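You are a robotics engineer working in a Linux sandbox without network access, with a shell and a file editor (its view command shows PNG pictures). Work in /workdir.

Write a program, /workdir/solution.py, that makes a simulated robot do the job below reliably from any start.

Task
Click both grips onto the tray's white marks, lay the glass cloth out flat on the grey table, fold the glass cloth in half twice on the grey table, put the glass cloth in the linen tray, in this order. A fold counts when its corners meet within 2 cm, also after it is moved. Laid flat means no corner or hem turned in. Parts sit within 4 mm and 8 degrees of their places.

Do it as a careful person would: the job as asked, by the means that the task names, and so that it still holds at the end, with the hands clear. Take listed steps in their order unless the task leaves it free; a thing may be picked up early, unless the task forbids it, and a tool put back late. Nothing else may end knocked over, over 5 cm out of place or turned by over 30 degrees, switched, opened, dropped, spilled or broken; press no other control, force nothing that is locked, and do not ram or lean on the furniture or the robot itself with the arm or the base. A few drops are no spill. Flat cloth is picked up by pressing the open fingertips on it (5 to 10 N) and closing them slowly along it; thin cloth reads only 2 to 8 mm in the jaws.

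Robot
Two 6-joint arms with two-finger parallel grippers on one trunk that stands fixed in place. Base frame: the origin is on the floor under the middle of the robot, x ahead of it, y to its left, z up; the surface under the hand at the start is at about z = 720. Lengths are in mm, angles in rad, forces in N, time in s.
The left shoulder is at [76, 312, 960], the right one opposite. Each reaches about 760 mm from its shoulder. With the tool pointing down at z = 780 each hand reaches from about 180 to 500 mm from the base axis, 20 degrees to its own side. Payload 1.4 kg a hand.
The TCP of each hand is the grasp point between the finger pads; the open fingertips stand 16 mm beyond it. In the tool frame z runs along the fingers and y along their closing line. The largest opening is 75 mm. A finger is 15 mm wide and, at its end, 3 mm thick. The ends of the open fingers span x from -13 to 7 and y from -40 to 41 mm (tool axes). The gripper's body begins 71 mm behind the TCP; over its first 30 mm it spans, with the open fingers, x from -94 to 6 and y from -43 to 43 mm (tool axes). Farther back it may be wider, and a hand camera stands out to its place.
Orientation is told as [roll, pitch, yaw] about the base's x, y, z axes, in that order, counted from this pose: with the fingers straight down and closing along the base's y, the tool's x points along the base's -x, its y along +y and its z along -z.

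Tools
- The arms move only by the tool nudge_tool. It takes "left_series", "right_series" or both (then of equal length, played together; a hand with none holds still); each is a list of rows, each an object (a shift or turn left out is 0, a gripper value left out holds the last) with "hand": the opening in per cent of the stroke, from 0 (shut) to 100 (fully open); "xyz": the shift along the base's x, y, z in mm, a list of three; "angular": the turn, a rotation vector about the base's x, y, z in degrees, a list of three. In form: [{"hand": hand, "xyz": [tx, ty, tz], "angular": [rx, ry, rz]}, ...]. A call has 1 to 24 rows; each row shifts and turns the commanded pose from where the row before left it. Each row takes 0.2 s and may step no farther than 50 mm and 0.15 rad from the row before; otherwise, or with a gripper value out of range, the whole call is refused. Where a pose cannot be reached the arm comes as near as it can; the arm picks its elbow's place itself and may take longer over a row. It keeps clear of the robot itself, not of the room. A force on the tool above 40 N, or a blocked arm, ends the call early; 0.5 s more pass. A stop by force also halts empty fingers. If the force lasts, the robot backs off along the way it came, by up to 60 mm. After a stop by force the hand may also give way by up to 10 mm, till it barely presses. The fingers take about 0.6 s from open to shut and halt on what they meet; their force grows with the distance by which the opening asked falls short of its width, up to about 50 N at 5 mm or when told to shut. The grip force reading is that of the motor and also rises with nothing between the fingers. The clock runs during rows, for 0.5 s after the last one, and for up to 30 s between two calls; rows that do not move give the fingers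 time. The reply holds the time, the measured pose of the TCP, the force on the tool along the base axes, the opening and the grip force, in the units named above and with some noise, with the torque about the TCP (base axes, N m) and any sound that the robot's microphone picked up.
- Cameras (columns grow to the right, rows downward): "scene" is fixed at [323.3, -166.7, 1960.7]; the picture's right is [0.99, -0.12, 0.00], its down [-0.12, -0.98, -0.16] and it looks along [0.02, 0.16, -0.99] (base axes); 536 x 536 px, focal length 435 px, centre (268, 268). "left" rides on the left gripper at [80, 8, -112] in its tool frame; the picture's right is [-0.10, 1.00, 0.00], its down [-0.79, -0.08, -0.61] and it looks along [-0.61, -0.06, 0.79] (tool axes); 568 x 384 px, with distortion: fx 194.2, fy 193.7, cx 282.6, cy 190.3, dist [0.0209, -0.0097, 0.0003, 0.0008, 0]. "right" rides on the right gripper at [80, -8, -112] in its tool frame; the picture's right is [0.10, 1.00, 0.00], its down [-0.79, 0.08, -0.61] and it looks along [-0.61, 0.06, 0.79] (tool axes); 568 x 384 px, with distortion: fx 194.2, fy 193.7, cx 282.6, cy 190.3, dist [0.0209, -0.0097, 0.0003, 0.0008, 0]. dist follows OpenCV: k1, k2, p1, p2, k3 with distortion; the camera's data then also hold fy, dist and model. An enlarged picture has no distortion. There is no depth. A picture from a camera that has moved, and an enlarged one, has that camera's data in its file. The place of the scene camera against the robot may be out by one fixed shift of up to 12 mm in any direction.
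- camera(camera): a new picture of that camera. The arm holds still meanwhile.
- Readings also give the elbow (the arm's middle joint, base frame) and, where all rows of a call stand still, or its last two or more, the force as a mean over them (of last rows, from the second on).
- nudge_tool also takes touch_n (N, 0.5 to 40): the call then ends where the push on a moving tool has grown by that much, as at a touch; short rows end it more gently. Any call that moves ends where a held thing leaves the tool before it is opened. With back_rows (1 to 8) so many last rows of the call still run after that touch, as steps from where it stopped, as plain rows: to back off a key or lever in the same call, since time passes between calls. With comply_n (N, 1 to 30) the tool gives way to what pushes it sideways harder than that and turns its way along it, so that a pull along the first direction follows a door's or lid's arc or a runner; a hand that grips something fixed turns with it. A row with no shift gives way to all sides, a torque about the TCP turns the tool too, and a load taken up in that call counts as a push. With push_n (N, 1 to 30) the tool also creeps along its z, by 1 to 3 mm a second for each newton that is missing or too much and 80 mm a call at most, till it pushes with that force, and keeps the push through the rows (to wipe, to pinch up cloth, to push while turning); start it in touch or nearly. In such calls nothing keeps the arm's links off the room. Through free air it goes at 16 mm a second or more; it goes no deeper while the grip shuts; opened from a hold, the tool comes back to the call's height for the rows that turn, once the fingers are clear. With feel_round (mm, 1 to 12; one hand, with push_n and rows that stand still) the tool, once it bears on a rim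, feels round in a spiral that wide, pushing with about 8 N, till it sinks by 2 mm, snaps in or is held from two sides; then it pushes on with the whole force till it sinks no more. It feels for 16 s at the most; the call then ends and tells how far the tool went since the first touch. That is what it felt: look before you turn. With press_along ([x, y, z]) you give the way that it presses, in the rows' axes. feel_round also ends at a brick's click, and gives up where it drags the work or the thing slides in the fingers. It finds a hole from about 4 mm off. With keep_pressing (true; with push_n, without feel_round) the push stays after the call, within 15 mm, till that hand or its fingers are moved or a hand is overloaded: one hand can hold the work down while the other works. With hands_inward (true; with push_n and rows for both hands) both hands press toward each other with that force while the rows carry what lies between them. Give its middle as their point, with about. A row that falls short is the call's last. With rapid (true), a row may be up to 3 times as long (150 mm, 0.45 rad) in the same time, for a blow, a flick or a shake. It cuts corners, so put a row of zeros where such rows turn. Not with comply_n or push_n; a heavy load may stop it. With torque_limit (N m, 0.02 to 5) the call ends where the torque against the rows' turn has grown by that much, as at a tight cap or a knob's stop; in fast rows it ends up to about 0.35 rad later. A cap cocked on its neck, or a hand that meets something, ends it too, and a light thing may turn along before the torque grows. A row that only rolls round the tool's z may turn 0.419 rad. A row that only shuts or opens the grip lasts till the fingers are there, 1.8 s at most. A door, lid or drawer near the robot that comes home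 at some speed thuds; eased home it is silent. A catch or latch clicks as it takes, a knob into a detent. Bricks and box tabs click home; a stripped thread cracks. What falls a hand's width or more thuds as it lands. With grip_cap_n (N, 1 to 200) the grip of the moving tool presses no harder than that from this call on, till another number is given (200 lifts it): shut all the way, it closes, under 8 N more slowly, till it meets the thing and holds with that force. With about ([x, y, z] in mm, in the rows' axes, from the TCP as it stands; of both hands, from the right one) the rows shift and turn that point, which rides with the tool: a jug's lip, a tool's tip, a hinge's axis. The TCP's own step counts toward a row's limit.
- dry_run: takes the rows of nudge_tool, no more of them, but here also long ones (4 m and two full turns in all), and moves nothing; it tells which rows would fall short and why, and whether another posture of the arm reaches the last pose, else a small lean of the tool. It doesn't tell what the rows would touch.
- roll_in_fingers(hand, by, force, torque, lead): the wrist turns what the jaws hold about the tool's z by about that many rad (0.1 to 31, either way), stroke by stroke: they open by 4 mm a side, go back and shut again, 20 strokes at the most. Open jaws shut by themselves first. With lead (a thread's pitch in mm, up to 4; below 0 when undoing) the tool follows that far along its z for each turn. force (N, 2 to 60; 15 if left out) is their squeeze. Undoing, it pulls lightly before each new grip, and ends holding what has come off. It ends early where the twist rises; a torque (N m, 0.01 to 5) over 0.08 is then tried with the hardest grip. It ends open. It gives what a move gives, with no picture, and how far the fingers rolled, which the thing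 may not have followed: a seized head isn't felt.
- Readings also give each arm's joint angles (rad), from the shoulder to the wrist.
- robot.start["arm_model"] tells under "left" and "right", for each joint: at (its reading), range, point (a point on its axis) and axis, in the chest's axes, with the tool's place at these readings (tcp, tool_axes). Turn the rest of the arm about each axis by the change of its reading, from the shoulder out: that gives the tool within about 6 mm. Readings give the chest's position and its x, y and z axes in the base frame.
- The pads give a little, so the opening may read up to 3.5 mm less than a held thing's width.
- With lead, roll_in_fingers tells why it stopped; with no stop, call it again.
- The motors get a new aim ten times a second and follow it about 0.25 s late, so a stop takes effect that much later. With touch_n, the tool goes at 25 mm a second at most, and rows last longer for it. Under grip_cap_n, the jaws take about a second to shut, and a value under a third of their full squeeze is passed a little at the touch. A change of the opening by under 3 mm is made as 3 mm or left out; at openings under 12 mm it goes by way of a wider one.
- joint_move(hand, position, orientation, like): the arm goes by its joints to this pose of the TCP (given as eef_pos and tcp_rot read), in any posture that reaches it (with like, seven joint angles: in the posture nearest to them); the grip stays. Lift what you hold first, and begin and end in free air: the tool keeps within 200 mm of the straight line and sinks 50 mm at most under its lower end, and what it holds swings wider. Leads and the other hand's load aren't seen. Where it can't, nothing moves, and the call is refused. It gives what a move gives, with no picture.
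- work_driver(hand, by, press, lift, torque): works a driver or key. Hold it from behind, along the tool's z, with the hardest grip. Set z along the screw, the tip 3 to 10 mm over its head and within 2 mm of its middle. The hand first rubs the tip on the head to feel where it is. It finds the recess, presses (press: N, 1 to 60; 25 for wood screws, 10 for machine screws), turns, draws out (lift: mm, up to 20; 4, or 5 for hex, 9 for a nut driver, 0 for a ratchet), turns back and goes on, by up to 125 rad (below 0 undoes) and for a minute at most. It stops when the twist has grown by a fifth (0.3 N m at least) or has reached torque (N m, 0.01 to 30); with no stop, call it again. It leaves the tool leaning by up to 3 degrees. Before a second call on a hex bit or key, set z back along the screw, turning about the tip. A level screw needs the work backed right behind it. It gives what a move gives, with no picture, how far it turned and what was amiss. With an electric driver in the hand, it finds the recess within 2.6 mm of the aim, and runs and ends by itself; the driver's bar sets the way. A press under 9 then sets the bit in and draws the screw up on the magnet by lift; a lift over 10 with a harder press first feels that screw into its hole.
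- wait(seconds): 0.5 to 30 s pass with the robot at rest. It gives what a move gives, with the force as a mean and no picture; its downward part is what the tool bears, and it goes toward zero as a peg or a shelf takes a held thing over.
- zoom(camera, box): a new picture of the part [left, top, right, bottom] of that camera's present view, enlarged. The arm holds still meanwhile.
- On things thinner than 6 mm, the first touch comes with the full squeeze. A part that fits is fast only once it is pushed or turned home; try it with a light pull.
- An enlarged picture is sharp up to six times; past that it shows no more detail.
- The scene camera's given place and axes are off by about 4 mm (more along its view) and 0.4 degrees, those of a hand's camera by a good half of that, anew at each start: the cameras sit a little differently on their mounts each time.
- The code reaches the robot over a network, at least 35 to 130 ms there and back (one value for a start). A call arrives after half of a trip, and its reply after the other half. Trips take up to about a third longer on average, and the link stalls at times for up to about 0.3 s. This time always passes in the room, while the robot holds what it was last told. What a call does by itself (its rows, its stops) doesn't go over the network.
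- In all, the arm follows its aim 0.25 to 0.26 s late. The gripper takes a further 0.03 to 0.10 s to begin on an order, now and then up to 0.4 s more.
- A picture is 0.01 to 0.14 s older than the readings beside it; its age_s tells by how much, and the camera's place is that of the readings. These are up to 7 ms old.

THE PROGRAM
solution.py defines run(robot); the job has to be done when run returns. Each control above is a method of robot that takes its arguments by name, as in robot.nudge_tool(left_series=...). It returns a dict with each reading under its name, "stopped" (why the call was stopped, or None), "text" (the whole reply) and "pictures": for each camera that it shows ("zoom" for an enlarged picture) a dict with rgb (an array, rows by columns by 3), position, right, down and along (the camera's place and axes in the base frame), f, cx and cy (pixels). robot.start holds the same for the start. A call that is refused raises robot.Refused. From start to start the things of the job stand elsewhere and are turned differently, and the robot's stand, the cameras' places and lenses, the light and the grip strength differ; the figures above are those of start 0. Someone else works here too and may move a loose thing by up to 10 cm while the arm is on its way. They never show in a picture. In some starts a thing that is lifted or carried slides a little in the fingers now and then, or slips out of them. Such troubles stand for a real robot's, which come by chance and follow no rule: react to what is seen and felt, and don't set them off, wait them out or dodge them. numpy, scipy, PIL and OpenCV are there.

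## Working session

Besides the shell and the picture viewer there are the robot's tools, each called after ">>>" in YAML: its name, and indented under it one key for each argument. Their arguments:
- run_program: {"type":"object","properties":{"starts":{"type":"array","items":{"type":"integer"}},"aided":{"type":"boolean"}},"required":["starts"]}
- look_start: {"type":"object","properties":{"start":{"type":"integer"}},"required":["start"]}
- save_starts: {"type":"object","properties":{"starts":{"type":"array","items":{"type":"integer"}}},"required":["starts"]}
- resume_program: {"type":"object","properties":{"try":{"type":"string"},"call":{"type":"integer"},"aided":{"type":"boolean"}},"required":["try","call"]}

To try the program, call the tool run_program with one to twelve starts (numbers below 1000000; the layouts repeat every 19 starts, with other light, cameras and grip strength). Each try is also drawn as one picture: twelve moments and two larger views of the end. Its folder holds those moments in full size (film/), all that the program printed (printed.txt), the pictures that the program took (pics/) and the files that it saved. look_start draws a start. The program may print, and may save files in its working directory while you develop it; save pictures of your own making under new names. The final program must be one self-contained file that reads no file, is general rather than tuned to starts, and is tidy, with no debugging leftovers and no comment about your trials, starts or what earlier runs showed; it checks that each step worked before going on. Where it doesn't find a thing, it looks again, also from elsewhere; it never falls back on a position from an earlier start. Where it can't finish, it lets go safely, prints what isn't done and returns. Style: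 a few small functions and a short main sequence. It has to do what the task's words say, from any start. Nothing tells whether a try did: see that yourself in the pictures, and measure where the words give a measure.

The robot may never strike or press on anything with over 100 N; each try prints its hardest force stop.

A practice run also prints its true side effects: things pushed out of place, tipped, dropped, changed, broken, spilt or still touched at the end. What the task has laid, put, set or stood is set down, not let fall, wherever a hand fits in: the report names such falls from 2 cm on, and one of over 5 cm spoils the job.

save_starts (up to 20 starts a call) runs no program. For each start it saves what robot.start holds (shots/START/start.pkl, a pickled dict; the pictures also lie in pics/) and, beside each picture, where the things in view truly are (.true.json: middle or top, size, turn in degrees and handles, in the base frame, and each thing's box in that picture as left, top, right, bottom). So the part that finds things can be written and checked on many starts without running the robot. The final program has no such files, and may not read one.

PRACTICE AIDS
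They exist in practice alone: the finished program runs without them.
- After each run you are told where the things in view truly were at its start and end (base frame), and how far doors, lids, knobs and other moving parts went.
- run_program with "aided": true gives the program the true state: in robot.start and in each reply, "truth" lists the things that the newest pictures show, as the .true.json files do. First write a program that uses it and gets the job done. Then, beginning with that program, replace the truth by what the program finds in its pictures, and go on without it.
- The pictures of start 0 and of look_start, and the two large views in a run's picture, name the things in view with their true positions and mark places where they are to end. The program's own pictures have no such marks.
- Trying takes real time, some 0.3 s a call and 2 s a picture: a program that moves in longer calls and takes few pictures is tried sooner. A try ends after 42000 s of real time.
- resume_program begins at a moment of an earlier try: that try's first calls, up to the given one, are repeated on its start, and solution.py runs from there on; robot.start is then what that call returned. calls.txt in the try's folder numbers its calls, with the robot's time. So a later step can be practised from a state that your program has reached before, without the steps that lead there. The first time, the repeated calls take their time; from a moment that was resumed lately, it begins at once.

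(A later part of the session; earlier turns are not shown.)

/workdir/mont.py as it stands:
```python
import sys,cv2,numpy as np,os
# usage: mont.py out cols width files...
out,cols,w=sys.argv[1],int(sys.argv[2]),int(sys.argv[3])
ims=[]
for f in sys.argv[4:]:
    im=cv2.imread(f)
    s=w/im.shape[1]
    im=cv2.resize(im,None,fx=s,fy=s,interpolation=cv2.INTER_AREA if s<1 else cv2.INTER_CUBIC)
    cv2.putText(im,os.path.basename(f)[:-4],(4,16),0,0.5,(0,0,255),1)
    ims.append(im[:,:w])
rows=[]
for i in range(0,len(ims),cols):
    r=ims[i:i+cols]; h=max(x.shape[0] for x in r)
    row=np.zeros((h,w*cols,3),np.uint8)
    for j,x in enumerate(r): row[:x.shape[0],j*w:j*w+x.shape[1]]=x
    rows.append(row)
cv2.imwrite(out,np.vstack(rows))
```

```bash
cd /workdir; cat dev/q6.py; echo ------; cat dev/r2.py; echo ------; cat dev/q5.py; echo -----; cat b.sh x4.py l.sh m2.sh r3.sh
```

```text
OPEN = 48.0
def zoomed(rig, hands, tag=""):
    for h in hands:
        save("peek", rig.robot.zoom(camera=h, box=[170, 70, 400, 225])["pictures"]["zoom"]["rgb"])
    rig.glance("left"); c = np.array(true_things(rig, "glass cloth")[0]["own_corners"])
    print("  ", tag, [rig.pose(h).pos.round().astype(int).tolist() for h in hands], c.astype(int).tolist(), "0-1", (c[0] - c[1]).astype(int), "3-2", (c[3] - c[2]).astype(int))

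def bear_down(rig, goals, force):
    """Press the open fingertips down till they have found the table's height and slope; gives the poses in which they rest."""
    for _ in range(4):
        with suppress(Trouble):
            rig.press(goals, force)
        misses = [rig.rests_at(h, goal) for h, goal in goals.items()]
        print("      felt", [(round(m[0], 1), round(np.degrees(m[1]), 2)) for m in misses], [rig.now[h + "_contact_force"][2] for h in goals])
        goals = {h: Pose(at(rig.pose(h).pos, goal.pos[2]), goal.rot) for h, goal in goals.items()}
        if all(abs(slope) < 0.008 and abs(height) < 2 for height, slope in misses):
            break
    return goals


def stripe_border(view, place, line):
    """How far ahead of a place the green gives way to the middle stripe."""
    green = (view.sample(grid(at(place, CLOTH_LEVEL - 1), (20, 6), line, 0.25), greenness) > 0).mean(1) > 0.5
    ends = np.nonzero(green[:-1] & ~green[1:])[0] / 4 - 20
    return ends[0] if len(ends) else np.nan

def middle_fold(rig, cloth, middle, bias=0.0):
    flat = cloth.flat_corners()
    ends = {h: flat[h].mean(0) for h in HANDS}
    line = bearing(ends["left"] - ends["right"]) - 90
    goals = {h: leaning(rig, h, at(ends[h] - 14 * side_of(h) * heading(line + 90), TOUCH), line - 90 * side_of(h), (10, 0, 20)) for h in HANDS}
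    approach(rig, cloth, goals, OPEN)
    rig.settle({h: raised(goal, 9) for h, goal in goals.items()}, within=1.1)
    offs = {h: stripe_border(rig.glance(h), goal.pos, line) for h, goal in goals.items()}
    print("   border", offs)
    goals = {h: Pose(goal.pos + (offs[h] + bias) * heading(line), goal.rot) for h, goal in goals.items()}
    rig.settle({h: raised(goal, 7) for h, goal in goals.items()}, within=1.0)
    rig.move({h: raised(goal, 1) for h, goal in goals.items()}, step=8)
    goals = bear_down(rig, goals, 12)
    print("   border pressed", {h: stripe_border(rig.glance(h), rig.pose(h).pos, line) for h in HANDS}); zoomed(rig, goals, "pressed")
    gather(rig, goals, 10)
    for h in goals: print("   pinch", h, "off", rig.pose(h).pos - goals[h].pos, "tilt", np.degrees([rig.pose(h).rot[2, 1]]), "w", rig.width(h))  # DEV
    rig.move({h: [goal, raised(goal, 25)] for h, goal in goals.items()}, step=15)
    zoomed(rig, goals, f"pinched {[rig.width(h) for h in HANDS]}")
    span = norm(goals["left"].pos - goals["right"].pos) + 4
    def both(x, height):
        return {h: holding(rig, h, np.array([x, middle + side_of(h) * span / 2, TOUCH + height]), facing(-90 * side_of(h), 10)) for h in HANDS}
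    end = 510
    rig.move(through(both(460, 185), both(end - 230, 175)), step=20); zoomed(rig, goals, "hang")
    rig.move(through(both(end - 195, 135), both(end - 145, 122)), step=15); zoomed(rig, [], "wipe")
    rig.move(through(both(end - 90, 75), both(end - 16, 20), both(end, 9)), step=15); zoomed(rig, [], "laid")
    release(rig, both(end, 3), dict.fromkeys(HANDS, heading(0)), 24)
------
def zoomed(rig, hands, tag=""):
    for h in hands:
        save("peek", rig.robot.zoom(camera=h, box=[150, 60, 420, 240])["pictures"]["zoom"]["rgb"])
    v = rig.glance("left"); c = np.array(true_things(rig, "glass cloth")[0]["own_corners"])
    if not hands: save("peek", rig.robot.zoom(camera="left", box=[170, 40, 400, 195])["pictures"]["zoom"]["rgb"])
    print("  ", tag, [rig.pose(h).pos.round().astype(int).tolist() for h in hands], "c0", c[0].astype(int), "0-3", (c[0] - c[3]).astype(int), "1-2", (c[1] - c[2]).astype(int), "0-1", (c[0] - c[1]).astype(int), "3-2", (c[3] - c[2]).astype(int))
    return c

def bear_down(rig, goals, force):
    """Press the open fingertips down till they have found the table's height and slope; gives the poses in which they rest."""
    for _ in range(4):
        with suppress(Trouble):
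            rig.press(goals, force)
        misses = [rig.rests_at(h, goal) for h, goal in goals.items()]
        print("      felt", [(round(m[0], 1), round(np.degrees(m[1]), 2)) for m in misses], [rig.now[h + "_contact_force"][2] for h in goals])
        goals = {h: Pose(at(rig.pose(h).pos, goal.pos[2]), goal.rot) for h, goal in goals.items()}
        if all(abs(slope) < 0.008 and abs(height) < 2 for height, slope in misses):
            break
    return goals


def strip_end(rig, guess, degrees):
    """The middle of the strip's end that lies near a place, looking along the strip toward it."""
    points = grid(at(guess, CLOTH_LEVEL), (45, 110), degrees)
    green = rig.look(guess, 120).sample(points, greenness) > 0
    across = np.nonzero(green[:15].mean(0) > 0.5)[0]
    last = len(green) - 1 - green[::-1, across].argmax(0)
    print("   end", across[[0, -1]] - 110, last[::12] - 45)
    return points[int(np.median(last)), 110]

def fold_two(rig, across=0.0, loop=0, lean=15, inner=41, opening=52, roll=2.4, back=0, stroke=35):
    cloth = Cloth(rig)
    centre, size, line = cloth.box(); line = wrap(line - 90, 180)
    way = heading(line + 90)
    start = at(centre - size[0] / 2 * way + across * heading(line), TOUCH)
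    def over(forward, height, tilt=0):
        return {"right": holding(rig, "right", start + forward * way + height * UP, tilted(facing(line, lean), -way, tilt), -way)}
    goal = over(inner - opening / 2, 1, roll)["right"]
    approach(rig, cloth, {"right": goal}, opening)
    rig.settle({"right": raised(goal, 8)}, within=1.0)
    rig.move({"right": raised(goal, 1)}, step=8)
    goals = bear_down(rig, {"right": goal}, 12); zoomed(rig, goals, "pressed")
    gather(rig, goals, 10); goal = goals["right"]
    rig.move({"right": [goal, raised(goal, 25)]}, step=15)
    zoomed(rig, goals, f"pinched {rig.width('right')}")
    far = strip_end(rig, centre + size[0] / 2 * way, line + 90)
    print("   far end", far, far - centre - size[0] / 2 * way)
    rig.travel({"left": Pose(at(centre + (size[0] / 2 + 130) * way - 100 * heading(0), 880.), facing(-50, 40))})
    rig.move(through(over(70, 70), over(160, 140), over(247, 175)), step=20)
    end = (far - start) @ way; start += ((far - start) @ heading(line) + across) * heading(line)
    rig.move(through(over(end - 150, 125, back)), step=15)
    forward = end - 66
    for _ in range(5):
        rig.move(over(forward, 60, back), step=15)
        points = grid(at(far - size[0] / 2 * way, CLOTH_LEVEL + 4), (50, 70), line - 90)
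        views = rig.look(points[50, 70], 120), rig.glance("right")
        greens = [v.sample(points, greenness) > 0 for v in views]
        lasts = [(len(g) - 1 - g[::-1].argmax(0) - 50.0)[g[:10].mean(0) > 0.8] for g in greens]
        ends = views[1].sample(grid(at(far, CLOTH_LEVEL), (40, 70), line + 90), greenness) > 0
        ends = (len(ends) - 1 - ends[::-1].argmax(0) - 40.0)[ends[:10].mean(0) > 0.8]
        print("   at", round(forward - end), "fold", lasts[0][::20])
        excess = np.percentile(lasts[0], 60) - loop
        if excess < 2.5: break
        forward += np.clip(1.5 * excess, 7, 30)
    zoomed(rig, [], "low")
    rig.move(over(forward + 6, 18, back), step=12)
    rig.jaws(["right"], 14, 30, 30); zoomed(rig, [], "opened")
    rig.move(through(over(forward + 6 + stroke, 16, back), over(forward + 12 + stroke, 35, back), over(forward + 12 + stroke, 70, back)), step=10); zoomed(rig, [], "risen")
    park(rig)
    print("   fold", strip_end(rig, far - size[0] / 2 * way, line - 90) - far + size[0] / 2 * way)

def stow(rig, across=0.0, inner=66, lean=(10, 0, 20)):
    tray, cloth = find_tray(rig), Cloth(rig)
    centre, size, line = cloth.box(); line = wrap(line - 90, 180)
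    way = heading(line + 90)
    end = strip_end(rig, centre + size[0] / 2 * way, line + 90)
    goal = leaning(rig, "left", at(end - (inner - STROKE / 2) * way + across * heading(line), TOUCH + 2), line, lean)
    upright, goal = goal.rot, Pose(goal.pos, tilted(goal.rot, way, 3.5))
    rig.travel({"right": Pose(np.array([340.0, -335.0, 1020.0]), facing(0, 28))})
    approach(rig, cloth, {"left": goal}, STROKE)
    rig.settle({"left": raised(goal, 9)}, within=1.0)
    rig.move({"left": raised(goal, 1)}, step=8)
    goals = bear_down(rig, {"left": goal}, 13); zoomed(rig, goals, "pressed")
    gather(rig, goals, 13); goal = goals["left"]
    rig.move({"left": [goal, raised(goal, 25)]}, step=15)
    zoomed(rig, goals, f"pinched {rig.width('left')}")
    def carried(place, degrees, tilt):
        return holding(rig, "left", place, tilted(turn(np.radians(degrees - line) * UP) @ upright, heading(degrees + 90), tilt), heading(degrees + 90))
    def over(along, height, tilt):
        return carried(tray.point(along, across, FLOOR + TIP + height), tray.yaw + 90, tilt)
    rig.move({"left": [carried(goal.pos - 35 * way + 100 * UP, line, 5), carried(goal.pos - 100 * way + 265 * UP, line, 25)]}, step=20); zoomed(rig, [], "up")
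    rig.move({"left": [carried(at((goal.pos + tray.point(60, 0, 0)) / 2, TOUCH + 285), 45, 25), over(60, 275, 25), over(125, 255, 25)]}, step=20); zoomed(rig, [], "hang")
    rig.move({"left": [over(120, 200, 20), over(82, 170, 15), over(-48, 30, 0), over(-78, 10, -4)]}, step=15); zoomed(rig, [], "laid")
    release(rig, {"left": over(-78, 3, -4)}, {"left": -heading(tray.yaw)}, 28)
------
PINCH = 50.0
INSET = (40.0, 12.0)
SPAN = LONG - 2 * INSET[0] - PINCH
def zoomed(rig, hands, tag=""):
    for h in hands:
        save("peek", rig.robot.zoom(camera=h, box=[170, 70, 400, 225])["pictures"]["zoom"]["rgb"])
    rig.glance("left"); c = np.array(true_things(rig, "glass cloth")[0]["own_corners"])
    print("  ", tag, [rig.pose(h).pos.round().astype(int).tolist() for h in hands], c.astype(int).tolist(), "0-1", (c[0] - c[1]).astype(int), "3-2", (c[3] - c[2]).astype(int))

def bear_down(rig, goals, force):
    """Press the open fingertips down till they have found the table's height and slope; gives the poses in which they rest."""
    for _ in range(4):
        with suppress(Trouble):
            rig.press(goals, force)
        misses = [rig.rests_at(h, goal) for h, goal in goals.items()]
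        print("      felt", [(round(m[0], 1), round(np.degrees(m[1]), 2)) for m in misses], [rig.now[h + "_contact_force"][2] for h in goals])
        goals = {h: Pose(at(rig.pose(h).pos, goal.pos[2]), goal.rot) for h, goal in goals.items()}
        if all(abs(slope) < 0.008 and abs(height) < 2 for height, slope in misses):
            break
    return goals


def pinch(rig, hand, goal, force=10):
    rig.settle({hand: raised(goal, 9)}, within=1.1)
    rig.move({hand: raised(goal, 1)}, step=8)
    goal = bear_down(rig, {hand: goal}, force + 2)[hand]
    gather(rig, {hand: goal}, force)
    print("   pinch", hand, "off", rig.pose(hand).pos - goal.pos, "tilt", np.degrees([rig.pose(hand).rot[2, 1]]), "F", rig.now[hand + "_contact_force"][2], "w", rig.width(hand))  # DEV
    with suppress(Trouble):
        rig.move({hand: [goal, raised(goal, 18)]}, step=15)
    zoomed(rig, [hand], f"pinched {rig.width(hand)}")  # DEV
    return goal

def take_corner(rig, hand, corner):
    """Pinch up the hem next to a corner, after a close look at it."""
    rig.jaws([hand], PINCH)
    rig.travel({hand: raised(corner_pose(rig, hand, corner), 90)})
    for _ in range(3):
        rig.move({hand: raised(corner_pose(rig, hand, corner), 55)})
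        view = rig.glance(hand)
        seen = find_corners(view, corner.place, 90, corner.inward + np.arange(-15, 16, 3), step=1.0, by_stripe=0)
        print("   near", hand, [(round(float(k.score), 2), (k.place - corner.place)[:2].round(1).tolist(), int(k.inward), k.hand, k.hemmed) for k in seen]); save("close", view.image)  # DEV
        seen = [other for other in seen if other[3:] == corner[3:] and norm(other.place - corner.place) < 50]
        if not seen:
            raise Trouble("the corner is no longer there")
        corner = seen[0]
        goal = pinch(rig, hand, corner_pose(rig, hand, corner))
        if 1.3 < rig.width(hand) < 3.2:
            return goal
        set_down(rig, {hand: goal})
        smooth_out(rig, {hand: goal}, {hand: side_of(corner.hand) * heading(corner.inward + 90)})
    raise Trouble("a corner would not be pinched")

def take_corners(rig, corners):
    first = take_corner(rig, "right", corners["right"])
    rig.move({"right": Pose(first.pos + 45 * heading(corners["right"].inward + 90) + 15 * UP, first.rot)}, step=15)
    take_corner(rig, "left", corners["left"])

def set_down(rig, goals, force=4):
    rig.settle({h: raised(goal, 8) for h, goal in goals.items()}, within=2, tries=2)
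    rig.move({h: raised(goal, 1) for h, goal in goals.items()}, step=8)
    rig.press(goals, force)

def smooth_out(rig, goals, outward, force=4):
    openings = np.array([14, 23, 32, 41, PINCH])
    rig.move({h: [Pose(goal.pos + w / 2 * outward[h], goal.rot) for w in openings] for h, goal in goals.items()}, load=force * UP, openings=openings)
    zoomed(rig, goals, "opened")
    rig.move({h: [raised(rig.pose(h), height) for height in (0, 45)] for h in goals}, step=12)

def hem_gap(view, place, line):
    """How far the lower layer's green edge shows from under the white hem."""
    green = (view.sample(grid(at(place, CLOTH_LEVEL + 1), (45, 8), line, 0.5), greenness) > 0).mean(1) > 0.5
    starts = np.nonzero(green[1:] & ~green[:-1])[0] / 2
    print("      starts", starts - 45)
    return starts[1] - STRIPE - starts[0] if len(starts) > 1 else -4.0

def free_edge(rig, middle):
    """The ends of the edge that has been laid down nearest to the robot, as judged by its middle part."""
    points = grid(np.array([470.0, middle, CLOTH_LEVEL]), (170, 110), step=2)
    view = rig.look(points[85, 55], 260); save("peek", view.image)
    green = view.sample(points, greenness) > 0
    edge = points[green.argmax(0), np.arange(green.shape[1])][green.any(0)]
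    line = np.polyfit(edge[:, 1], edge[:, 0], 1)
    return {h: np.array([np.polyval(line, y), y, CLOTH_LEVEL]) for h in HANDS for y in [middle + side_of(h) * LONG / 2]}

def lay_fold(rig, cloth, middle):
    held = corner_pair(cloth.corners(), 0)
    take_corners(rig, held)
    def both(x, height, pitch, splay, span):
        return {h: holding(rig, h, np.array([x, middle + side_of(h) * span / 2, TOUCH + height]), tilted(facing(splay * side_of(h)), heading(180), pitch)) for h in HANDS}
    span = SPAN - 20
    rig.move(through(both(380, 170, 15, 20, span), both(390, 325, 22, 50, span), both(305, 325, 18, 50, span)), step=22)
    span = tighten(rig, lambda span: both(305, 325, 18, 50, span), span, LONG - 20)
    zoomed(rig, [], "hang"); save("peek", rig.look((450, middle), 400).image)
    rig.move(through(both(315, 305, 18, 50, span), both(500, 240, 22, 50, span)), step=25); zoomed(rig, [], "touch")
    rig.move(through(both(590, 165, 28, 40, span), both(640, 105, 32, 30, span)), step=18); zoomed(rig, [], "away")
    free = free_edge(rig, middle); print("   edge", free)
    def look(guesses, half):
        free = {}
        for h in HANDS:
            view = rig.glance(h); save("peek", view.image)
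            seen = [k for k in find_corners(view, guesses[h], half, np.arange(-18, 19, 3), step=1.0, by_stripe=0) if k.hand == h and k.hemmed != held[h].hemmed]
            print("   free", h, [(round(float(k.score), 2), k.place[:2].round(1).tolist(), int(k.inward), k.hand, k.hemmed) for k in seen])
            free[h] = seen[0].place
        return free
    def over(forward, height, splay=0, lean=15):
        line = bearing(free["left"] - free["right"]) - 90
        centre = (free["left"] + free["right"]) / 2
        forward = forward if isinstance(forward, dict) else dict.fromkeys(HANDS, forward)
        return {h: holding(rig, h, at(centre + forward[h] * heading(line) + side_of(h) * span / 2 * heading(line + 90), TOUCH + height), facing(line + splay * side_of(h), lean)) for h in HANDS}
    rig.move(through(over(110, 95, 30), over(55, 65, 30, 5)), step=15)
    free = look(free, 60)
    zoomed(rig, [], "look")
    line = bearing(free["left"] - free["right"]) - 90
    forward = dict.fromkeys(HANDS, INSET[1] + 2)
    for tries in range(3):
        rig.move(over({h: forward[h] + 6 for h in HANDS}, 35), step=15)
        goals = over(forward, 1)
        set_down(rig, goals); zoomed(rig, goals, "down")
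        gaps = {h: hem_gap(rig.glance(h), rig.pose(h).pos - 22 * side_of(h) * heading(line + 90), line) for h in HANDS}
        print("   gaps", gaps)
        if all(-1 <= gap < 8 for gap in gaps.values()) or tries == 2:
            break
        rig.move({h: raised(goal, 30) for h, goal in goals.items()}, step=15)
        forward = {h: forward[h] - gaps[h] + 3 for h in HANDS}
    free = {h: np.array([NEAR_EDGE, middle + side_of(h) * LONG / 2, 0]) for h in HANDS}
    goals = over(INSET[1], 1)
    rig.move(goals, step=10, load=4 * UP); zoomed(rig, goals, "slid")
    smooth_out(rig, goals, {h: side_of(h) * heading(90) for h in HANDS})
    park(rig)
-----
#!/bin/bash
./mk.sh src/1_core.py src/0_dev.py src/2_vision.py src/3_tray.py src/4_see.py src/5_cloth.py "$@"
#!/usr/bin/env python3
# x4.py devfile TESTS RUN:n [RUN:n ...] : builds with these states (picked by time), prints the calls to resume at
import sys, re, subprocess
dev, tests, *specs = sys.argv[1:]
states = {}
for spec in specs:
    run, n = spec.split(":")
    lines = [l for l in open(f"runs/{run}/log.txt") if l.startswith("STATE")]
    line = lines[int(n) - 1 if int(n) > 0 else int(n)]
    t = float(line.split()[1]); state = eval(line[line.index("["):line.rindex("]") + 1])
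    best = None
    for l in open(f"runs/{run}/calls.txt"):
        p = l.split()
        try:
            if float(p[1]) <= t + 0.001 and p[3] == "nudge_tool": best = p
        except (ValueError, IndexError): pass
    states[t] = state
    print(run, "resume at", best[:4])
open("dev/_v.py", "w").write(open(f"dev/{dev}.py").read() + f"\nSTATES = {states}\nTESTS = {tests}\n" + '''
def run(robot):
    rig = Rig(robot)
    restore(rig, STATES[min(STATES, key=lambda t: abs(t - rig.now["t"]))])
    try:
        TESTS(rig)
    except (Trouble, IndexError, TypeError, StopIteration) as t:
        import traceback; print(traceback.format_exc()[-600:])
        builtins.print("FAILED", repr(t))
        let_go(rig, HANDS)
    print("   box", Cloth(rig).box()); dump(rig)
''')
print(subprocess.run(["./b.sh", "dev/_v.py"], capture_output=True, text=True).stdout.split("\n")[0])
#!/bin/bash
# l.sh [NNN] [excl]: short log of the latest (or given) run(s)
N=${1:-$(ls runs | sort | tail -1 | cut -c1-3)}
for r in runs/${N}_start*; do echo == $r; grep -v "locate\|STATE\|   tray\|holding\|corners\|lengths\|^   close\|^$\|${2:-XXX}" $r/log.txt | sed 's/01,12,23,30,02,13://; s/TRUE cloth/T/; s/ {}//; s/np.float64//g; s/  */ /g' | cut -c1-${W:-200}; done
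#!/bin/bash
# m2.sh cols width pattern RUN... : montage of the dev pictures of several runs
c=$1; w=$2; p=$3; shift 3
python3 mont.py m.png $c $w $(for r in "$@"; do ls runs/${r}_start*/d*.png | grep "$p"; done)
#!/bin/bash
# r3.sh "pics glob" cols width RUN... : short logs and montage
g=$1; c=$2; w=$3; shift 3
for r in "$@"; do W=200 ./l.sh $r "felt\| end \|pressed\|centre\|^   box" | awk '!/^ T /{print} /^ T /{t=$0} END{print t}'; done
python3 mont.py m.png $c $w $(for r in "$@"; do ls runs/${r}_*/$g; ls runs/${r}_*/d*cloth.png | tail -1; done)
```

```bash
cd /workdir; grep -l "left the tool" runs/*/log.txt runs/*/printed.txt runs/*/calls.txt 2>/dev/null | tr '\n' ' '; echo; grep -h "left the tool" runs/06[0-9]*/log.txt runs/0[789]*/log.txt | cut -c1-220 | head -20; ls runs/064_start3; cat src/3_tray.py
```

```text
runs/026_start17/log.txt runs/028_start17/log.txt runs/030_start17/log.txt runs/031_start17/log.txt runs/040_start9/log.txt runs/047_start17/log.txt runs/064_start17/log.txt runs/064_start9/log.txt runs/066_start3/log.txt runs/087_start3/log.txt runs/012_start0/printed.txt runs/026_start17/printed.txt runs/066_start3/printed.txt 
   note: 147.8 ['stopped in row 3 (right hand): the held thing left the tool; the commanded pose is now the measured one']
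   note: 187.0 ['stopped in row 5 (right hand): the held thing left the tool; the commanded pose is now the measured one']
Looking again: stopped in row 5 (right hand): the held thing left the tool; the commanded pose is now the measured one.
   note: 211.3 ['stopped in row 3 (right hand): the held thing left the tool; the commanded pose is now the measured one']
   note: 221.2 ['stopped in row 5 (right hand): the held thing left the tool; the commanded pose is now the measured one']
Looking again: stopped in row 5 (right hand): the held thing left the tool; the commanded pose is now the measured one.
   note: 249.6 ['stopped in row 5 (right hand): the held thing left the tool; the commanded pose is now the measured one']
Looking again: stopped in row 5 (right hand): the held thing left the tool; the commanded pose is now the measured one.
   note: 283.7 ['stopped in row 5 (right hand): the held thing left the tool; the commanded pose is now the measured one']
Looking again: stopped in row 5 (right hand): the held thing left the tool; the commanded pose is now the measured one.
   note: 313.5 ['stopped in row 4 (right hand): the held thing left the tool; the commanded pose is now the measured one']
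Looking again: stopped in row 4 (right hand): the held thing left the tool; the commanded pose is now the measured one.
   note: 414.5 ['stopped in row 2 (left hand): the held thing left the tool; the commanded pose is now the measured one']
   note: 478.8 ['stopped in row 3 (right hand): the held thing left the tool; the commanded pose is now the measured one']
   note: 240.7 ['stopped in row 4 (right hand): the held thing left the tool; the commanded pose is now the measured one']
<run_path>.Trouble: stopped in row 4 (right hand): the held thing left the tool; the commanded pose is now the measured one
   note: 334.2 ['stopped in row 3 (left hand): the held thing left the tool; the commanded pose is now the measured one']
   note: 338.9 ['stopped in row 2 (left hand): the held thing left the tool; the commanded pose is now the measured one']
calls.txt
d001_loc_left.png
d002_loc_left.png
d003_loc_left.png
d004_loc_left.png
d005_loc_left.png
d006_loc_left.png
d007_loc_left.png
d008_loc_left.png
d009_loc_left.png
d010_loc_left.png
d011_loc_left.png
d012_loc_left.png
d013_loc_right.png
d014_loc_right.png
d015_cloth.png
d016_close.png
d017_cloth.png
d018_close.png
d019_close.png
d020_cloth.png
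d021_close.png
d022_close.png
d023_cloth.png
d024_loc_left.png
d025_loc_left.png
d026_loc_right.png
d027_loc_right.png
d028_peek.png
d029_peek.png
d030_cloth.png
film
film.png
log.txt
pics
printed.txt
solution.py


# ---------------------------------------------------------------- the tray and its grips

FLOOR, RIM, WALL = TABLE + 5, TABLE + 40, 4.0
GRIP_LENGTH, GRIP_WIDTH, GRIP_HEIGHT = 80.0, 14.0, 22.0
SLOT = 12.0  # how far a grip goes down over the rim
GRASP = 20.0  # from a held grip's foot up to the TCP
CARRY = RIM + GRASP + 9
NEAR, FAR = -1, 1


class Tray(namedtuple("Tray", "centre yaw bare")):
    """The tray's place, and the sides whose white marks are in view."""

    HALF = np.array([165.0, 125.0])

    def point(self, along, across, z):
        return at(self.centre, z) + along * heading(self.yaw) + across * heading(self.yaw + 90)

    def local(self, places):
        return (places - at(self.centre, 0)) @ np.c_[heading(self.yaw), heading(self.yaw + 90)]

    def mark(self, side):
        return self.point(side * (self.HALF[0] - WALL / 2), 0, RIM)

    def right_edge(self):
        return min(self.point(end * self.HALF[0], -self.HALF[1], 0)[1] for end in (NEAR, FAR))

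    def level_under(self, place):
        """The height at which a grip's foot stands there."""
        beyond = (np.abs(self.local(place)) - self.HALF).max()
        return FLOOR if beyond < -8 else TABLE if beyond > 6 else RIM - SLOT + 2

    def outline(self, view):
        """The yellow silhouette: the rim where a wall is seen from within, else the wall's shaded foot, and the marks' ends."""
        radius, points, tangents = 20.0, [], []
        for quarter, signs in enumerate(((1, 1), (-1, 1), (-1, -1), (1, -1))):
            hub, start = self.point(*(self.HALF - radius) * signs, 0), self.yaw + 90 * quarter
            steps = [(angle, 0.0) for angle in range(0, 90, 6)] + [(90, run) for run in np.arange(0, 2 * (self.HALF[quarter % 2] - radius), 2.0)]
            points += [hub + radius * heading(start + angle) + run * heading(start + 180) for angle, run in steps]
            tangents += [heading(start + angle + 90) for angle, _ in steps]
        points, tangents = np.array(points), np.array(tangents)
        points[:, 2] = np.where(np.cross(tangents, view.centre - points)[:, 2] > 0, RIM - 1, TABLE + 9)
        yellow = np.abs(self.local(points)[:, 1]) > GRIP_LENGTH / 2 + 6
        pieces = [(points[yellow], tangents[yellow])]
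        for side in self.bare:
            for end in (-1, 1):
                over = np.array([self.point(side * (self.HALF[0] - min(run, WALL)), end * GRIP_LENGTH / 2, RIM - max(run - WALL, 0)) for run in range(14)])
                pieces.append((over[:-1], -side * end * np.diff(over, axis=0)))
        return [np.vstack(part) for part in zip(*pieces)]


def find_tray(rig, bare=()):
    points = grid(at((450, 250), RIM), 400, step=4)
    yellow = biggest(ndimage.binary_opening(rig.look(points[100, 100], 400).sample(points, yellowness) > 0, iterations=2))
    if yellow.sum() * 16 < 2 * Tray.HALF.prod():
        raise Trouble("the tray is not in sight")
    centre, size, angle = cv2.minAreaRect(points[yellow][:, :2].astype(np.float32))
    rough = np.r_[centre, wrap(angle + 90 * (size[0] < size[1]), 180)]
    view = rig.look(centre, 210)

    def tray(change):
        return Tray(rough[:2] + change[:2], rough[2] + change[2], tuple(bare))

    change = align(*borders(yellowness(view.image)), lambda c: drawn(view, *tray(c).outline(view)), np.diag([15.0, 15.0, 5.0]) ** 2)[0]
    print("   tray", tray(change).centre, round(tray(change).yaw, 2), [(t["centre"], t["yaw"] + 90) for t in true_things(rig, "linen tray") if "centre" in t])  # DEV
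    return tray(change)


def find_grips(view, centre, half):
    """The middles and bearings of dark bars of a grip's size."""
    points = grid(centre, half, step=0.5)
    dark = view.sample(points, darkness)
    labels, count = ndimage.label(ndimage.binary_opening(dark > 0, iterations=7))
    found = []
    for label in range(1, count + 1):
        blob = points[labels == label]
        spreads, axes = np.linalg.eigh(np.cov(blob[:, :2].T))
        width, length = np.sqrt(12 * np.abs(spreads))
        if 10 < width < 32 and 68 < length < 100 and len(blob) / 4 > 0.85 * width * length and np.percentile(dark[labels == label], 85) > 0.12:
            print("      grip", blob.mean(0), round(width, 1), round(length, 1), round(bearing(axes[:, 1]), 1), round(np.percentile(dark[labels == label], 85), 2))  # DEV
            found.append((blob.mean(0), bearing(axes[:, 1])))
    return found


def astride(rig, place, line):
    """The left tool upright at a place, set to close across a line."""
    poses = [Pose(place, facing(wrap(line + 90, 180) - 90 + half)) for half in (0, 180)]
    poses = [pose for pose in poses if rig.reaches("left", pose) and rig.reaches("left", raised(pose, 30))]
    if not poses:
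        raise Trouble("a place on the tray is out of reach")
    return min(poses, key=lambda pose: abs(rig.arms["left"].solve(pose)[0][5]) + 0.2 * norm(turn_between(pose.rot, rig.pose("left").rot)))


def holds(rig, width):
    return abs(rig.width("left") - width + 1) < 2.5


def grasp(rig, goal, width):
    """Come down astride a thing of that width and shut the fingers on it."""
    rig.jaws(["left"], 34)
    rig.settle({"left": raised(goal, 26)}, within=2)
    rig.settle({"left": goal}, within=2, tries=1)
    rig.jaws(["left"], 0)
    if not holds(rig, width):
        raise Trouble("the fingers did not get hold")


def pick_grip(rig, tray, centre, line):
    """Take a grip by its middle and lift it just over the rim's height."""
    foot = tray.level_under(centre)
    goal = astride(rig, at(centre, foot + GRASP), line)
    rig.jaws(["left"], 60)
    for height in (100, 55):
        rig.travel({"left": raised(goal, height)})
        view = rig.locate("left", tray.outline, yellowness)
    seen = [grip for grip in find_grips(view, at(centre, foot + GRIP_HEIGHT / 2), 70) if norm((grip[0] - centre)[:2]) < 20]
    if not seen:
        raise Trouble("the grip is no longer there")
    centre, line = seen[0]
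    goal = Pose(at(centre, foot + GRASP), turn(np.radians(wrap(line - bearing(goal.rot[:, 0]), 180)) * UP) @ goal.rot)
    grasp(rig, goal, GRIP_WIDTH)
    rig.move({"left": Pose(at(centre, CARRY), goal.rot)}, step=20)


def held_middle(view, pose):
    """How far the middle of the held grip lies from the TCP, judged by its sides and its end under the camera."""
    line = bearing(-pose.rot[:, 0])
    top = grid(pose.pos - 27 * heading(line) + (GRIP_HEIGHT - GRASP - 1) * UP, (6, 16), line, 0.25)
    dark = biggest(view.sample(top, darkness) > 0)
    if abs(dark.mean() * 32 - GRIP_WIDTH) > 4:
        raise Trouble("the grip does not lie straight in the fingers")
    across = (top[dark].mean(0) - pose.pos) @ heading(line + 90)
    foot = grid(pose.pos - 40 * heading(line) + across * heading(line + 90) - GRASP * UP, (25, 16), line, 0.25)
    ends = np.where(biggest(view.sample(foot, darkness) > 0), (foot - pose.pos) @ heading(line), 0.0).min(0)
    along = np.sort(ends)[12] + GRIP_LENGTH / 2
    print("      held", round(along, 1), round(across, 1), "width", round(dark.mean() * 32, 1))  # DEV
    return along * heading(line) + across * heading(line + 90)


def mark_middle(view, tray, side, line):
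    """The middle of a white mark, judged by its end under the camera."""
    colours = view.sample(grid(tray.mark(side) - GRIP_LENGTH / 2 * heading(line) - UP, (15, 0.5), line, 0.25)).mean(1)
    whiteness = colours[:, 2] / (colours[:, 1] + 1)
    bare, white = np.median(whiteness[:12]), np.median(whiteness[-12:])
    print("      mark", round(15 - 30 * np.mean(whiteness > (bare + white) / 2), 1), round(bare, 2), round(white, 2))  # DEV
    if white - bare < 0.15:
        raise Trouble("the white mark is not in sight")
    return tray.mark(side) + (15 - 30 * np.mean(whiteness > (bare + white) / 2)) * heading(line)


def line_up(rig, tray, side):
    """Bring the held grip over a mark; gives the pose in which it would sit home."""
    over = astride(rig, at(tray.mark(side), CARRY), tray.yaw + 90)
    rig.travel({"left": Pose(over.pos - 45 * side * heading(tray.yaw), over.rot)})
    view, along = rig.locate("left", tray.outline, yellowness), -over.rot[:, 0]
    seat = mark_middle(view, tray, side, bearing(along)) - held_middle(view, rig.pose("left")) + (GRASP - SLOT) * UP
    rig.settle({"left": Pose(seat + (SLOT + 7) * UP, over.rot)}, within=2.5)
    before = rig.pose("left").pos
    rig.locate("left", tray._replace(bare=[other for other in tray.bare if other != side]).outline, yellowness)
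    return Pose(seat + along * (along @ (rig.pose("left").pos - before)), over.rot)


def slot_on(rig, seat):
    """Lower the held grip over the rim; where it lands on the rim's top, try a little to each side."""
    for offset in (0, 1.4, -1.4, 2.8, -2.8):
        goal = Pose(seat.pos + offset * seat.rot[:, 1], seat.rot)
        rig.settle({"left": raised(goal, SLOT + 4)}, within=0.8)
        rig.glance("left"); true_grips(rig, "over")  # DEV
        for force in (2, 9):
            rig.press({"left": raised(goal, 5)}, force)
            print(f"      in {offset} {force}", rig.pose('left').pos - goal.pos)  # DEV
            if rig.pose("left").pos[2] < seat.pos[2] + 0.6 * SLOT:
                return goal
    raise Trouble("the grip would not go over the rim")


def press_home(rig, seat, clicks):
    """Press till the grip snaps, which it does only right on its mark."""
    for offset in (0, 2.5, -2.5, 5, -5):
        goal = Pose(seat.pos + offset * seat.rot[:, 0], seat.rot)
        if rig.clicks == clicks:
            rig.settle({"left": raised(goal, 5)}, within=1.2, tries=3)
        with suppress(Trouble):
            for force in (9, 16, 22, 27):
                if rig.clicks == clicks:
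                    rig.press({"left": goal}, force)
                    print(f"      press {offset} {force}", rig.pose('left').pos - goal.pos, rig.now["left_contact_force"][2])  # DEV


def fit_grip(rig, tray, side):
    """Take the nearest loose grip and click it on; one that will not go on is stood back in the tray."""
    grips = find_grips(rig.look(tray.centre, 270), at(tray.centre, FLOOR + GRIP_HEIGHT / 2), 260)
    loose = [grip for grip in grips if all(norm(grip[0] - tray.mark(done)) > 45 for done in (NEAR, FAR) if done not in tray.bare)]
    if not loose:
        raise Trouble("no loose grip is in sight")
    pick_grip(rig, tray, *min(loose, key=lambda grip: (tray.level_under(grip[0]) == TABLE, norm(grip[0] - tray.mark(side)))))
    clicks, why = rig.clicks, "the grip did not snap on"
    try:
        press_home(rig, slot_on(rig, line_up(rig, tray, side)), clicks)
    except Trouble as trouble:
        why = str(trouble)
    if rig.clicks == clicks:
        if holds(rig, GRIP_WIDTH):
            places = at(rig.pose("left").pos, CARRY), tray.point(0, 0, CARRY), tray.point(0, 0, FLOOR + GRASP)
            rig.move({"left": [Pose(place, rig.pose("left").rot) for place in places]}, step=15)
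        raise Trouble(why)


def slide_tray(rig, tray, shift):
    """Slide the tray straight ahead or back by its left wall."""
    goal = astride(rig, tray.point(-50, Tray.HALF[1] - WALL / 2, RIM + 4), tray.yaw)
    rig.jaws(["left"], 34)
    rig.travel({"left": raised(goal, 60)})
    rig.locate("left", tray.outline, yellowness)
    grasp(rig, goal, WALL)
    rig.settle({"left": Pose(goal.pos + shift * heading(0), goal.rot)}, within=4, tries=2)


def shift_needed(rig, tray, side, margin):
    """How far ahead the tray has to go for a mark to be within reach by a margin."""
    for shift in range(0, 200, 5):
        with suppress(Trouble):
            astride(rig, at(tray.mark(side), CARRY) + side * (margin - shift) * heading(0), tray.yaw + 90)
            return -side * shift
    raise Trouble("the tray is out of reach")


def fit_grips(rig):
    """Click on the near grip and then the far one. The tray is slid so that each mark is within reach, and put back."""
    bare, shifted = [NEAR, FAR], 0.0
    for _ in range(14):
        try:
            tray = find_tray(rig, bare)
            true_grips(rig)  # DEV
            shift = shift_needed(rig, tray, bare[0], 12) and shift_needed(rig, tray, bare[0], 25) if bare else -shifted
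            if shift:
                slide_tray(rig, tray, shift)
                shifted += shift
            elif bare:
                fit_grip(rig, tray, bare[0])
                bare.pop(0)
            else:
                return
        except Trouble as trouble:
            print(f"Looking again: {trouble}.")
        let_go(rig, ["left"])
    raise Trouble("the grips would not go on")
```

```bash
cd /workdir; for s in runs/064_start*; do echo == $s; grep -v "locate\|STATE\|   tray\|holding\|lengths\|^$\|grip" $s/log.txt | sed 's/01,12,23,30,02,13://; s/TRUE cloth/T/; s/ {}//; s/np.float64//g; s/  */ /g' | grep -A14 -m1 "^ T " | cut -c1-210; done | head -70; nproc
```

```text
== runs/064_start0
 T [[434, -154, 721], [576, -178, 721], [482, -300, 743], [325, -360, 722]] 0.3 784.0 [144. 155.6 169.4 233.1 155.3 310. ]
 box [ 487.7 -293.4 722. ] [292.9 193.8] 62.1 folds 0
 corners [(0.94, [431, -161], -18, 'left', True), (0.92, [325, -363], -30, 'right', True), (0.71, [418, -200], -18, 'right', True)]
 corners [(0.94, [431, -161], -18, 'left', True), (0.92, [325, -363], -30, 'right', True), (0.71, [418, -200], -18, 'right', True)]
 close right [(0.95, [-13.5, -71.5], -15, 'left', True), (0.88, [-2.2, -5.1], -18, 'left', True)]
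 pinch right off [ 0.1 -0.7 2.6] [-5.8 -1.5 -5.2] tilt [ 0.1 -0.7] F 9.6 w 2.5
 widths [2.5]
 T [[365, -5, 721], [564, -114, 721], [486, -295, 731], [324, -363, 722]] 0.44 769.0 [226.9 197.3 175.9 360.3 314.4 345.8]
 box [ 475.3 -228.3 722. ] [410.1 242.9] 83.6 folds 0
 corners [(0.92, [323, -365], -30, 'right', True), (0.79, [386, -241], 0, 'right', True), (0.79, [365, -11], -6, 'left', True)]
 corners [(0.92, [323, -365], -30, 'right', True), (0.79, [386, -241], 0, 'right', True), (0.79, [365, -11], -6, 'left', True)]
 close right [(0.92, [-3.0, -11.4], -27, 'right', True)]
 close left [(0.9, [-2.4, -10.8], 6, 'left', True)]
 pinch right off [ 1.1 -0.3 2. ] [-10. -1.1 -4.3] tilt [-0.1 -1.4] F 10.4 w 0.0
 pinch left off [ 0.5 -1.2 3.3] [ 2.2 -2.1 0.5] tilt [-0.1 -0.1] F 12.2 w 4.6
== runs/064_start12
 T [[484, -154, 721], [626, -178, 721], [532, -300, 743], [375, -360, 722]] 0.3 784.0 [144. 155.6 169.4 233.1 155.3 310. ]
 box [ 536.3 -272.3 722. ] [293.8 192.5] 61.8 folds 0
 corners [(0.91, [486, -135], -24, 'left', True), (0.9, [373, -341], -30, 'right', True)]
 corners [(0.91, [486, -135], -24, 'left', True), (0.9, [373, -341], -30, 'right', True)]
 close right [(0.95, [-20.3, -73.9], -12, 'left', True), (0.86, [-7.5, -5.4], -18, 'left', True)]
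 pinch right off [1.2 0.2 2.9] [-0.1 -2.2 -0.2] tilt [ 0.2 -0. ] F 12.2 w 2.8
 widths [2.8]
 T [[443, 5, 721], [635, -136, 721], [537, -295, 733], [369, -375, 722]] 0.46 772.0 [238.2 187.2 186.4 387.1 314.6 357.6]
 box [ 530. -207.6 722. ] [422.1 237.6] 80.0 folds 0
 corners [(0.92, [368, -354], -24, 'right', True), (0.79, [504, -27], -144, 'left', False), (0.79, [443, 24], -18, 'left', True), (0.63, [414, -205], -12, 'right', True)]
 corners [(0.92, [368, -354], -24, 'right', True), (0.79, [504, -27], -144, 'left', False), (0.79, [443, 24], -18, 'left', True), (0.63, [414, -205], -12, 'right', True)]
 close right [(0.92, [-3.9, -3.3], -21, 'right', True)]
 close left [(0.82, [1.1, -6.9], -12, 'left', True)]
 pinch right off [-0.4 0.1 1.9] [-1. -0.9 -1. ] tilt [ 0.2 -0.4] F 13.5 w 1.9
 pinch left off [ 2.8 -1.5 7.9] [ 3.3 -5.7 5. ] tilt [-0.3 -0.9] F 12.6 w 2.8
== runs/064_start17
 T [[384, -54, 721], [526, -78, 721], [432, -200, 743], [275, -260, 722]] 0.3 784.0 [144. 155.6 169.4 233.1 155.3 310. ]
 box [ 447.4 -201. 722. ] [295.5 195.8] 61.5 folds 0
 corners [(0.9, [284, -269], -30, 'right', True), (0.89, [394, -64], -24, 'left', True), (0.65, [377, -109], -18, 'right', True), (0.63, [536, -92], -132, 'left', False)]
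 corners [(0.9, [284, -269], -30, 'right', True), (0.89, [394, -64], -24, 'left', True), (0.65, [377, -109], -18, 'right', True), (0.63, [536, -92], -132, 'left', False)]
 close right [(0.96, [-19.5, -84.3], -12, 'left', True), (0.9, [-6.2, -11.1], -18, 'left', True), (0.72, [-19.8, -53.0], -18, 'right', True)]
 note: 147.8 ['stopped in row 3 (right hand): the held thing left the tool; the commanded pose is now the measured one']
 pinch right off [0.5 0.6 5.2] [-1.4 -4. 3.4] tilt [-0.1 -1.8] F 18.1 w 1.6
 widths [1.4]
 T [[357, 112, 721], [516, 25, 722], [434, -179, 722], [273, -264, 722]] 0.45 764.0 [181.2 219.9 182.1 385.3 301. 377.6]
 box [ 445.1 -129.4 722. ] [419.4 241.6] 79.6 folds 0
 corners [(0.97, [368, 102], -30, 'left', True), (0.93, [280, -273], -30, 'right', True)]
 corners [(0.97, [368, 102], -30, 'left', True), (0.93, [280, -273], -30, 'right', True)]
 close left [(0.95, [8.2, -4.8], -33, 'left', True)]
 close right [(0.9, [-9.7, -6.9], -27, 'right', True)]
 pinch left off [ 3.1 -0.7 5.3] [ 0.6 -2.2 0.8] tilt [ 0.2 -0.3] F 15.3 w 4.3
== runs/064_start3
 T [[434, -104, 721], [576, -128, 721], [482, -250, 743], [325, -310, 722]] 0.3 784.0 [144. 155.6 169.4 233.1 155.3 310. ]
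 box [ 486.6 -247.4 722. ] [295. 195.1] 62.0 folds 0
 corners [(0.95, [431, -112], -18, 'left', True), (0.94, [324, -316], -30, 'right', True), (0.61, [469, -395], 72, 'right', False)]
 corners [(0.95, [431, -112], -18, 'left', True), (0.94, [324, -316], -30, 'right', True), (0.61, [469, -395], 72, 'right', False)]
 close right [(0.94, [-23.9, -71.8], -15, 'left', True), (0.87, [-12.6, -4.8], -18, 'left', True)]
 pinch right off [ 1.3 -0.3 5.1] [-1. -2.3 2.6] tilt [ 0.1 -1.4] F 14.0 w 2.2
 widths [2.2]
 T [[381, 50, 721], [564, -44, 721], [485, -239, 727], [323, -316, 722]] 0.46 763.0 [205.7 210.5 179.4 370.6 307.2 363.4]
 box [ 478.8 -181.8 722. ] [419.1 243.3] 81.8 folds 0
 corners [(0.91, [381, 46], -18, 'left', True), (0.89, [321, -319], -30, 'right', True), (0.75, [482, 5], -138, 'left', False), (0.69, [446, 38], -126, 'right', False), (0.64, [366, -130], -6, 'right', True)]
 corners [(0.91, [381, 46], -18, 'left', True), (0.89, [321, -319], -30, 'right', True), (0.75, [482, 5], -138, 'left', False), (0.69, [446, 38], -126, 'right', False), (0.64, [366, -130], -6, 'right', True)]
 close left [(0.82, [-3.0, -9.1], -9, 'left', True)]
 close right [(0.93, [-19.9, -2.8], -27, 'right', True)]
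 pinch left off [ 0.7 -1.1 5.2] [-3.2 -1.5 -2.6] tilt [-0.2 0.1] F 12.3 w 2.2
 pinch right off [ 1.2 -0.2 2.4] [-0.4 -2.7 0.6] tilt [ 0.3 -0.6] F 13.3 w 0.0
== runs/064_start5
 T [[434, -154, 721], [576, -178, 721], [482, -300, 743], [325, -360, 722]] 0.3 784.0 [144. 155.6 169.4 233.1 155.3 310. ]
 box [ 481.4 -292.3 722. ] [295.9 192.3] 61.9 folds 0
 corners [(0.96, [319, -364], -30, 'right', True), (0.88, [431, -155], -24, 'left', True), (0.63, [393, -251], -30, 'left', True)]
 corners [(0.96, [319, -364], -30, 'right', True), (0.88, [431, -155], -24, 'left', True), (0.63, [393, -251], -30, 'left', True)]
 close right [(0.95, [-29.8, -77.1], -18, 'left', True), (0.89, [-14.1, -10.1], -21, 'left', True)]
2
```

```bash
cd /workdir; cp -r src src_old5; python3 mont.py m.png 4 420 runs/064_start3/d015_cloth.png runs/064_start3/d016_close.png runs/064_start3/d017_cloth.png runs/064_start3/d018_close.png runs/064_start3/d020_cloth.png runs/064_start3/d023_cloth.png $(ls runs/064_start5/d*cloth.png | tail -1) $(ls runs/064_start0/d*cloth.png | tail -1)
```

```text
(no output)
```

View /workdir/m.png

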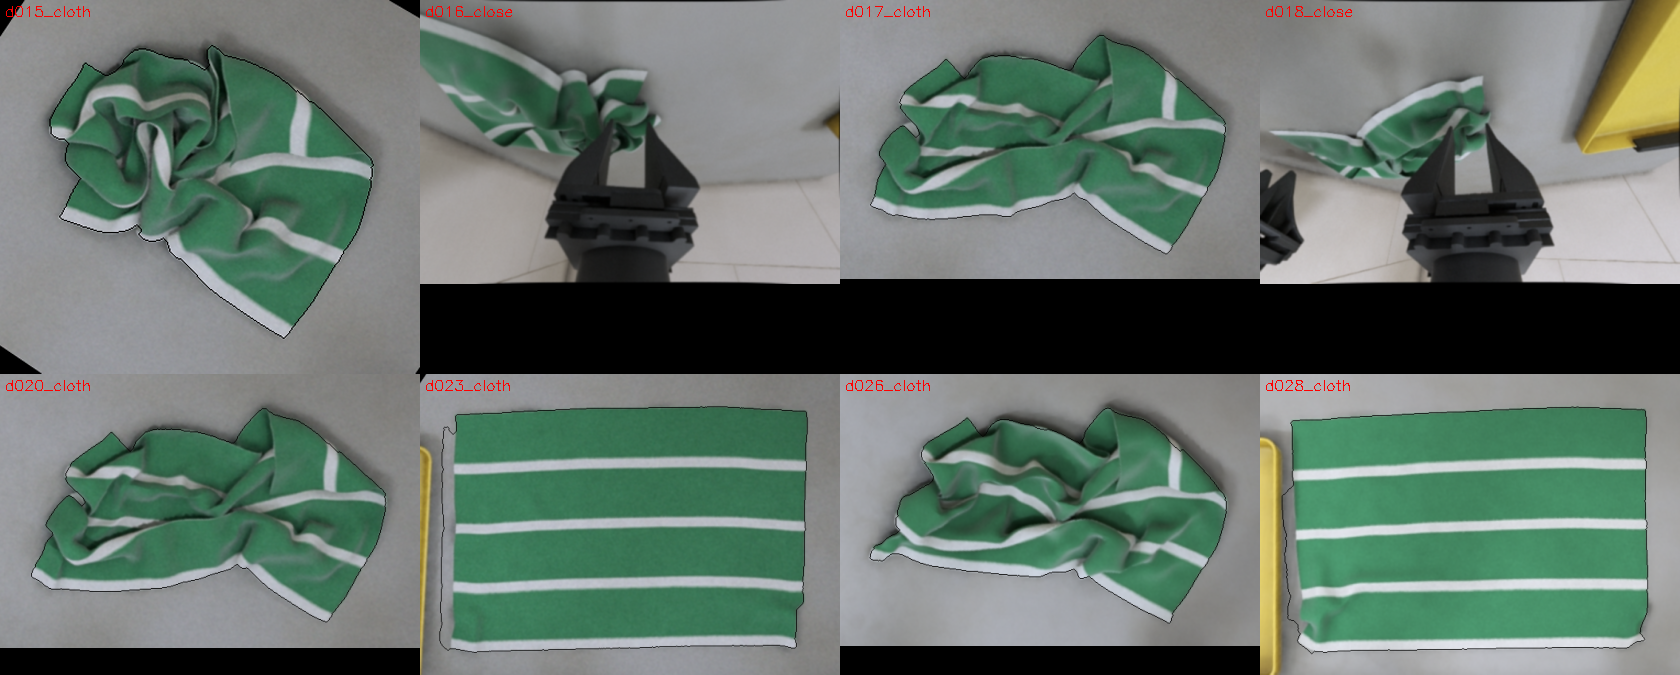

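```bash
cd /workdir; for r in 081 082 083 084 085 086 087 088; do echo $r $(ls -d runs/${r}_*) $(grep "^TESTS" runs/${r}_*/solution.py); done; W=220 ./l.sh 087 "felt\|centre" | head -40; python3 mont.py m.png 4 400 $(ls runs/087_start3/d*.png | grep -v loc_)
```

```text
081 runs/081_start3 TESTS = lambda rig: fold_two(rig)
082 runs/082_start3 TESTS = lambda rig: fold_two(rig)
083 runs/083_start3 TESTS = lambda rig: fold_two(rig)
084 runs/084_start3 TESTS = lambda rig: fold_two(rig, across=10, loop=1)
085 runs/085_start9 TESTS = lambda rig: fold_two(rig, across=10, loop=1)
086 runs/086_start12 TESTS = lambda rig: fold_two(rig, across=10, loop=1)
087 runs/087_start3 TESTS = lambda rig: (fold_two(rig, across=32, loop=-3, inner=45), stow(rig, -15))
088 runs/088_start12 TESTS = lambda rig: (fold_two(rig, across=32, loop=-3, inner=45), stow(rig, -15))
== runs/087_start3
 T [[359, 110, 723], [364, 107, 721], [378, -387, 721], [378, -381, 729]] 0.5 734.0 [ 6.2 494.2 10. 491.4 497.4 488.3]
 pressed [[490, -366, 737]] c0 [359 110 723] 0-3 [-19 491 -6] 1-2 [-14 494 0] 0-1 [-5 3 2] 3-2 [0 6 8]
 pinched 6.7 [[489, -364, 761]] c0 [357 100 723] 0-3 [-30 489 -3] 1-2 [-27 492 0] 0-1 [-5 3 2] 3-2 [-2 6 5]
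 end [-80 73] [-19 -10 -9 -8 -8 -8 -9 -9 -10 -11 -11 -9]
 far end [442.4 98.2 722. ] [ 0.3 -9. 0. ]
 at -66 fold [-42. 12. 11.]
 at -45 fold [-1. -2. -2. -3. -3.]
 low [] c0 [357 100 723] 0-3 [-15 82 -20] 1-2 [-21 84 -7] 0-1 [-5 3 2] 3-2 [-11 5 15]
 opened [] c0 [357 100 723] 0-3 [-10 14 -18] 1-2 [-7 69 -7] 0-1 [-5 2 2] 3-2 [-2 57 13]
 risen [] c0 [357 104 723] 0-3 [-7 8 -3] 1-2 [ -2 8 -16] 0-1 [-4 4 2] 3-2 [ 1 4 -11]
 end [-86 70] [-3 -2 -3 -3 -3 -3 -4 -4 -4 -5 -5 -6]
 fold [-0.1 4. 0. ]
 T [[357, 104, 723], [361, 100, 721], [363, 92, 737], [364, 96, 726]] 0.27 742.0 [ 6. 18. 11.7 11. 19.4 7.1]
 end [-72 80] [ 0 -1 -1 -1 -2 -3 -5 -6 -7 -7 -7 -20]
 pressed [[436, 65, 738]] c0 [357 104 723] 0-3 [-7 8 -3] 1-2 [ -2 8 -16] 0-1 [-4 4 2] 3-2 [ 1 4 -11]
 note: 334.2 ['stopped in row 3 (left hand): the held thing left the tool; the commanded pose is now the measured one']
 note: 338.9 ['stopped in row 2 (left hand): the held thing left the tool; the commanded pose is now the measured one']
 pinched 5.0 [[437, 67, 751]] c0 [377 119 731] 0-3 [-4 4 -6] 1-2 [ 5 6 -36] 0-1 [-1 5 10] 3-2 [ 8 7 -20]
 up [] c0 [393 19 957] 0-3 [ 3 3 -8] 1-2 [ 12 4 -34] 0-1 [ 6 2 -1] 3-2 [ 15 3 -27]
 hang [] c0 [522 252 944] 0-3 [-5 6 -8] 1-2 [-28 44 -58] 0-1 [ -2 -17 1] 3-2 [-25 21 -49]
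 laid [] c0 [342 243 726] 0-3 [-2 -3 -6] 1-2 [ -6 40 -42] 0-1 [-36 -32 1] 3-2 [-40 11 -35]
 T [[335, 233, 726], [377, 276, 726], [333, 236, 731], [333, 238, 726]] 0.24 761.0 [60.1 59.7 5.4 5.4 6.2 58.1]
 box (array([452.1, 309.6, 722. ]), [245.42611694335938, 155.04910278320312], 2.5692408084869385)
```

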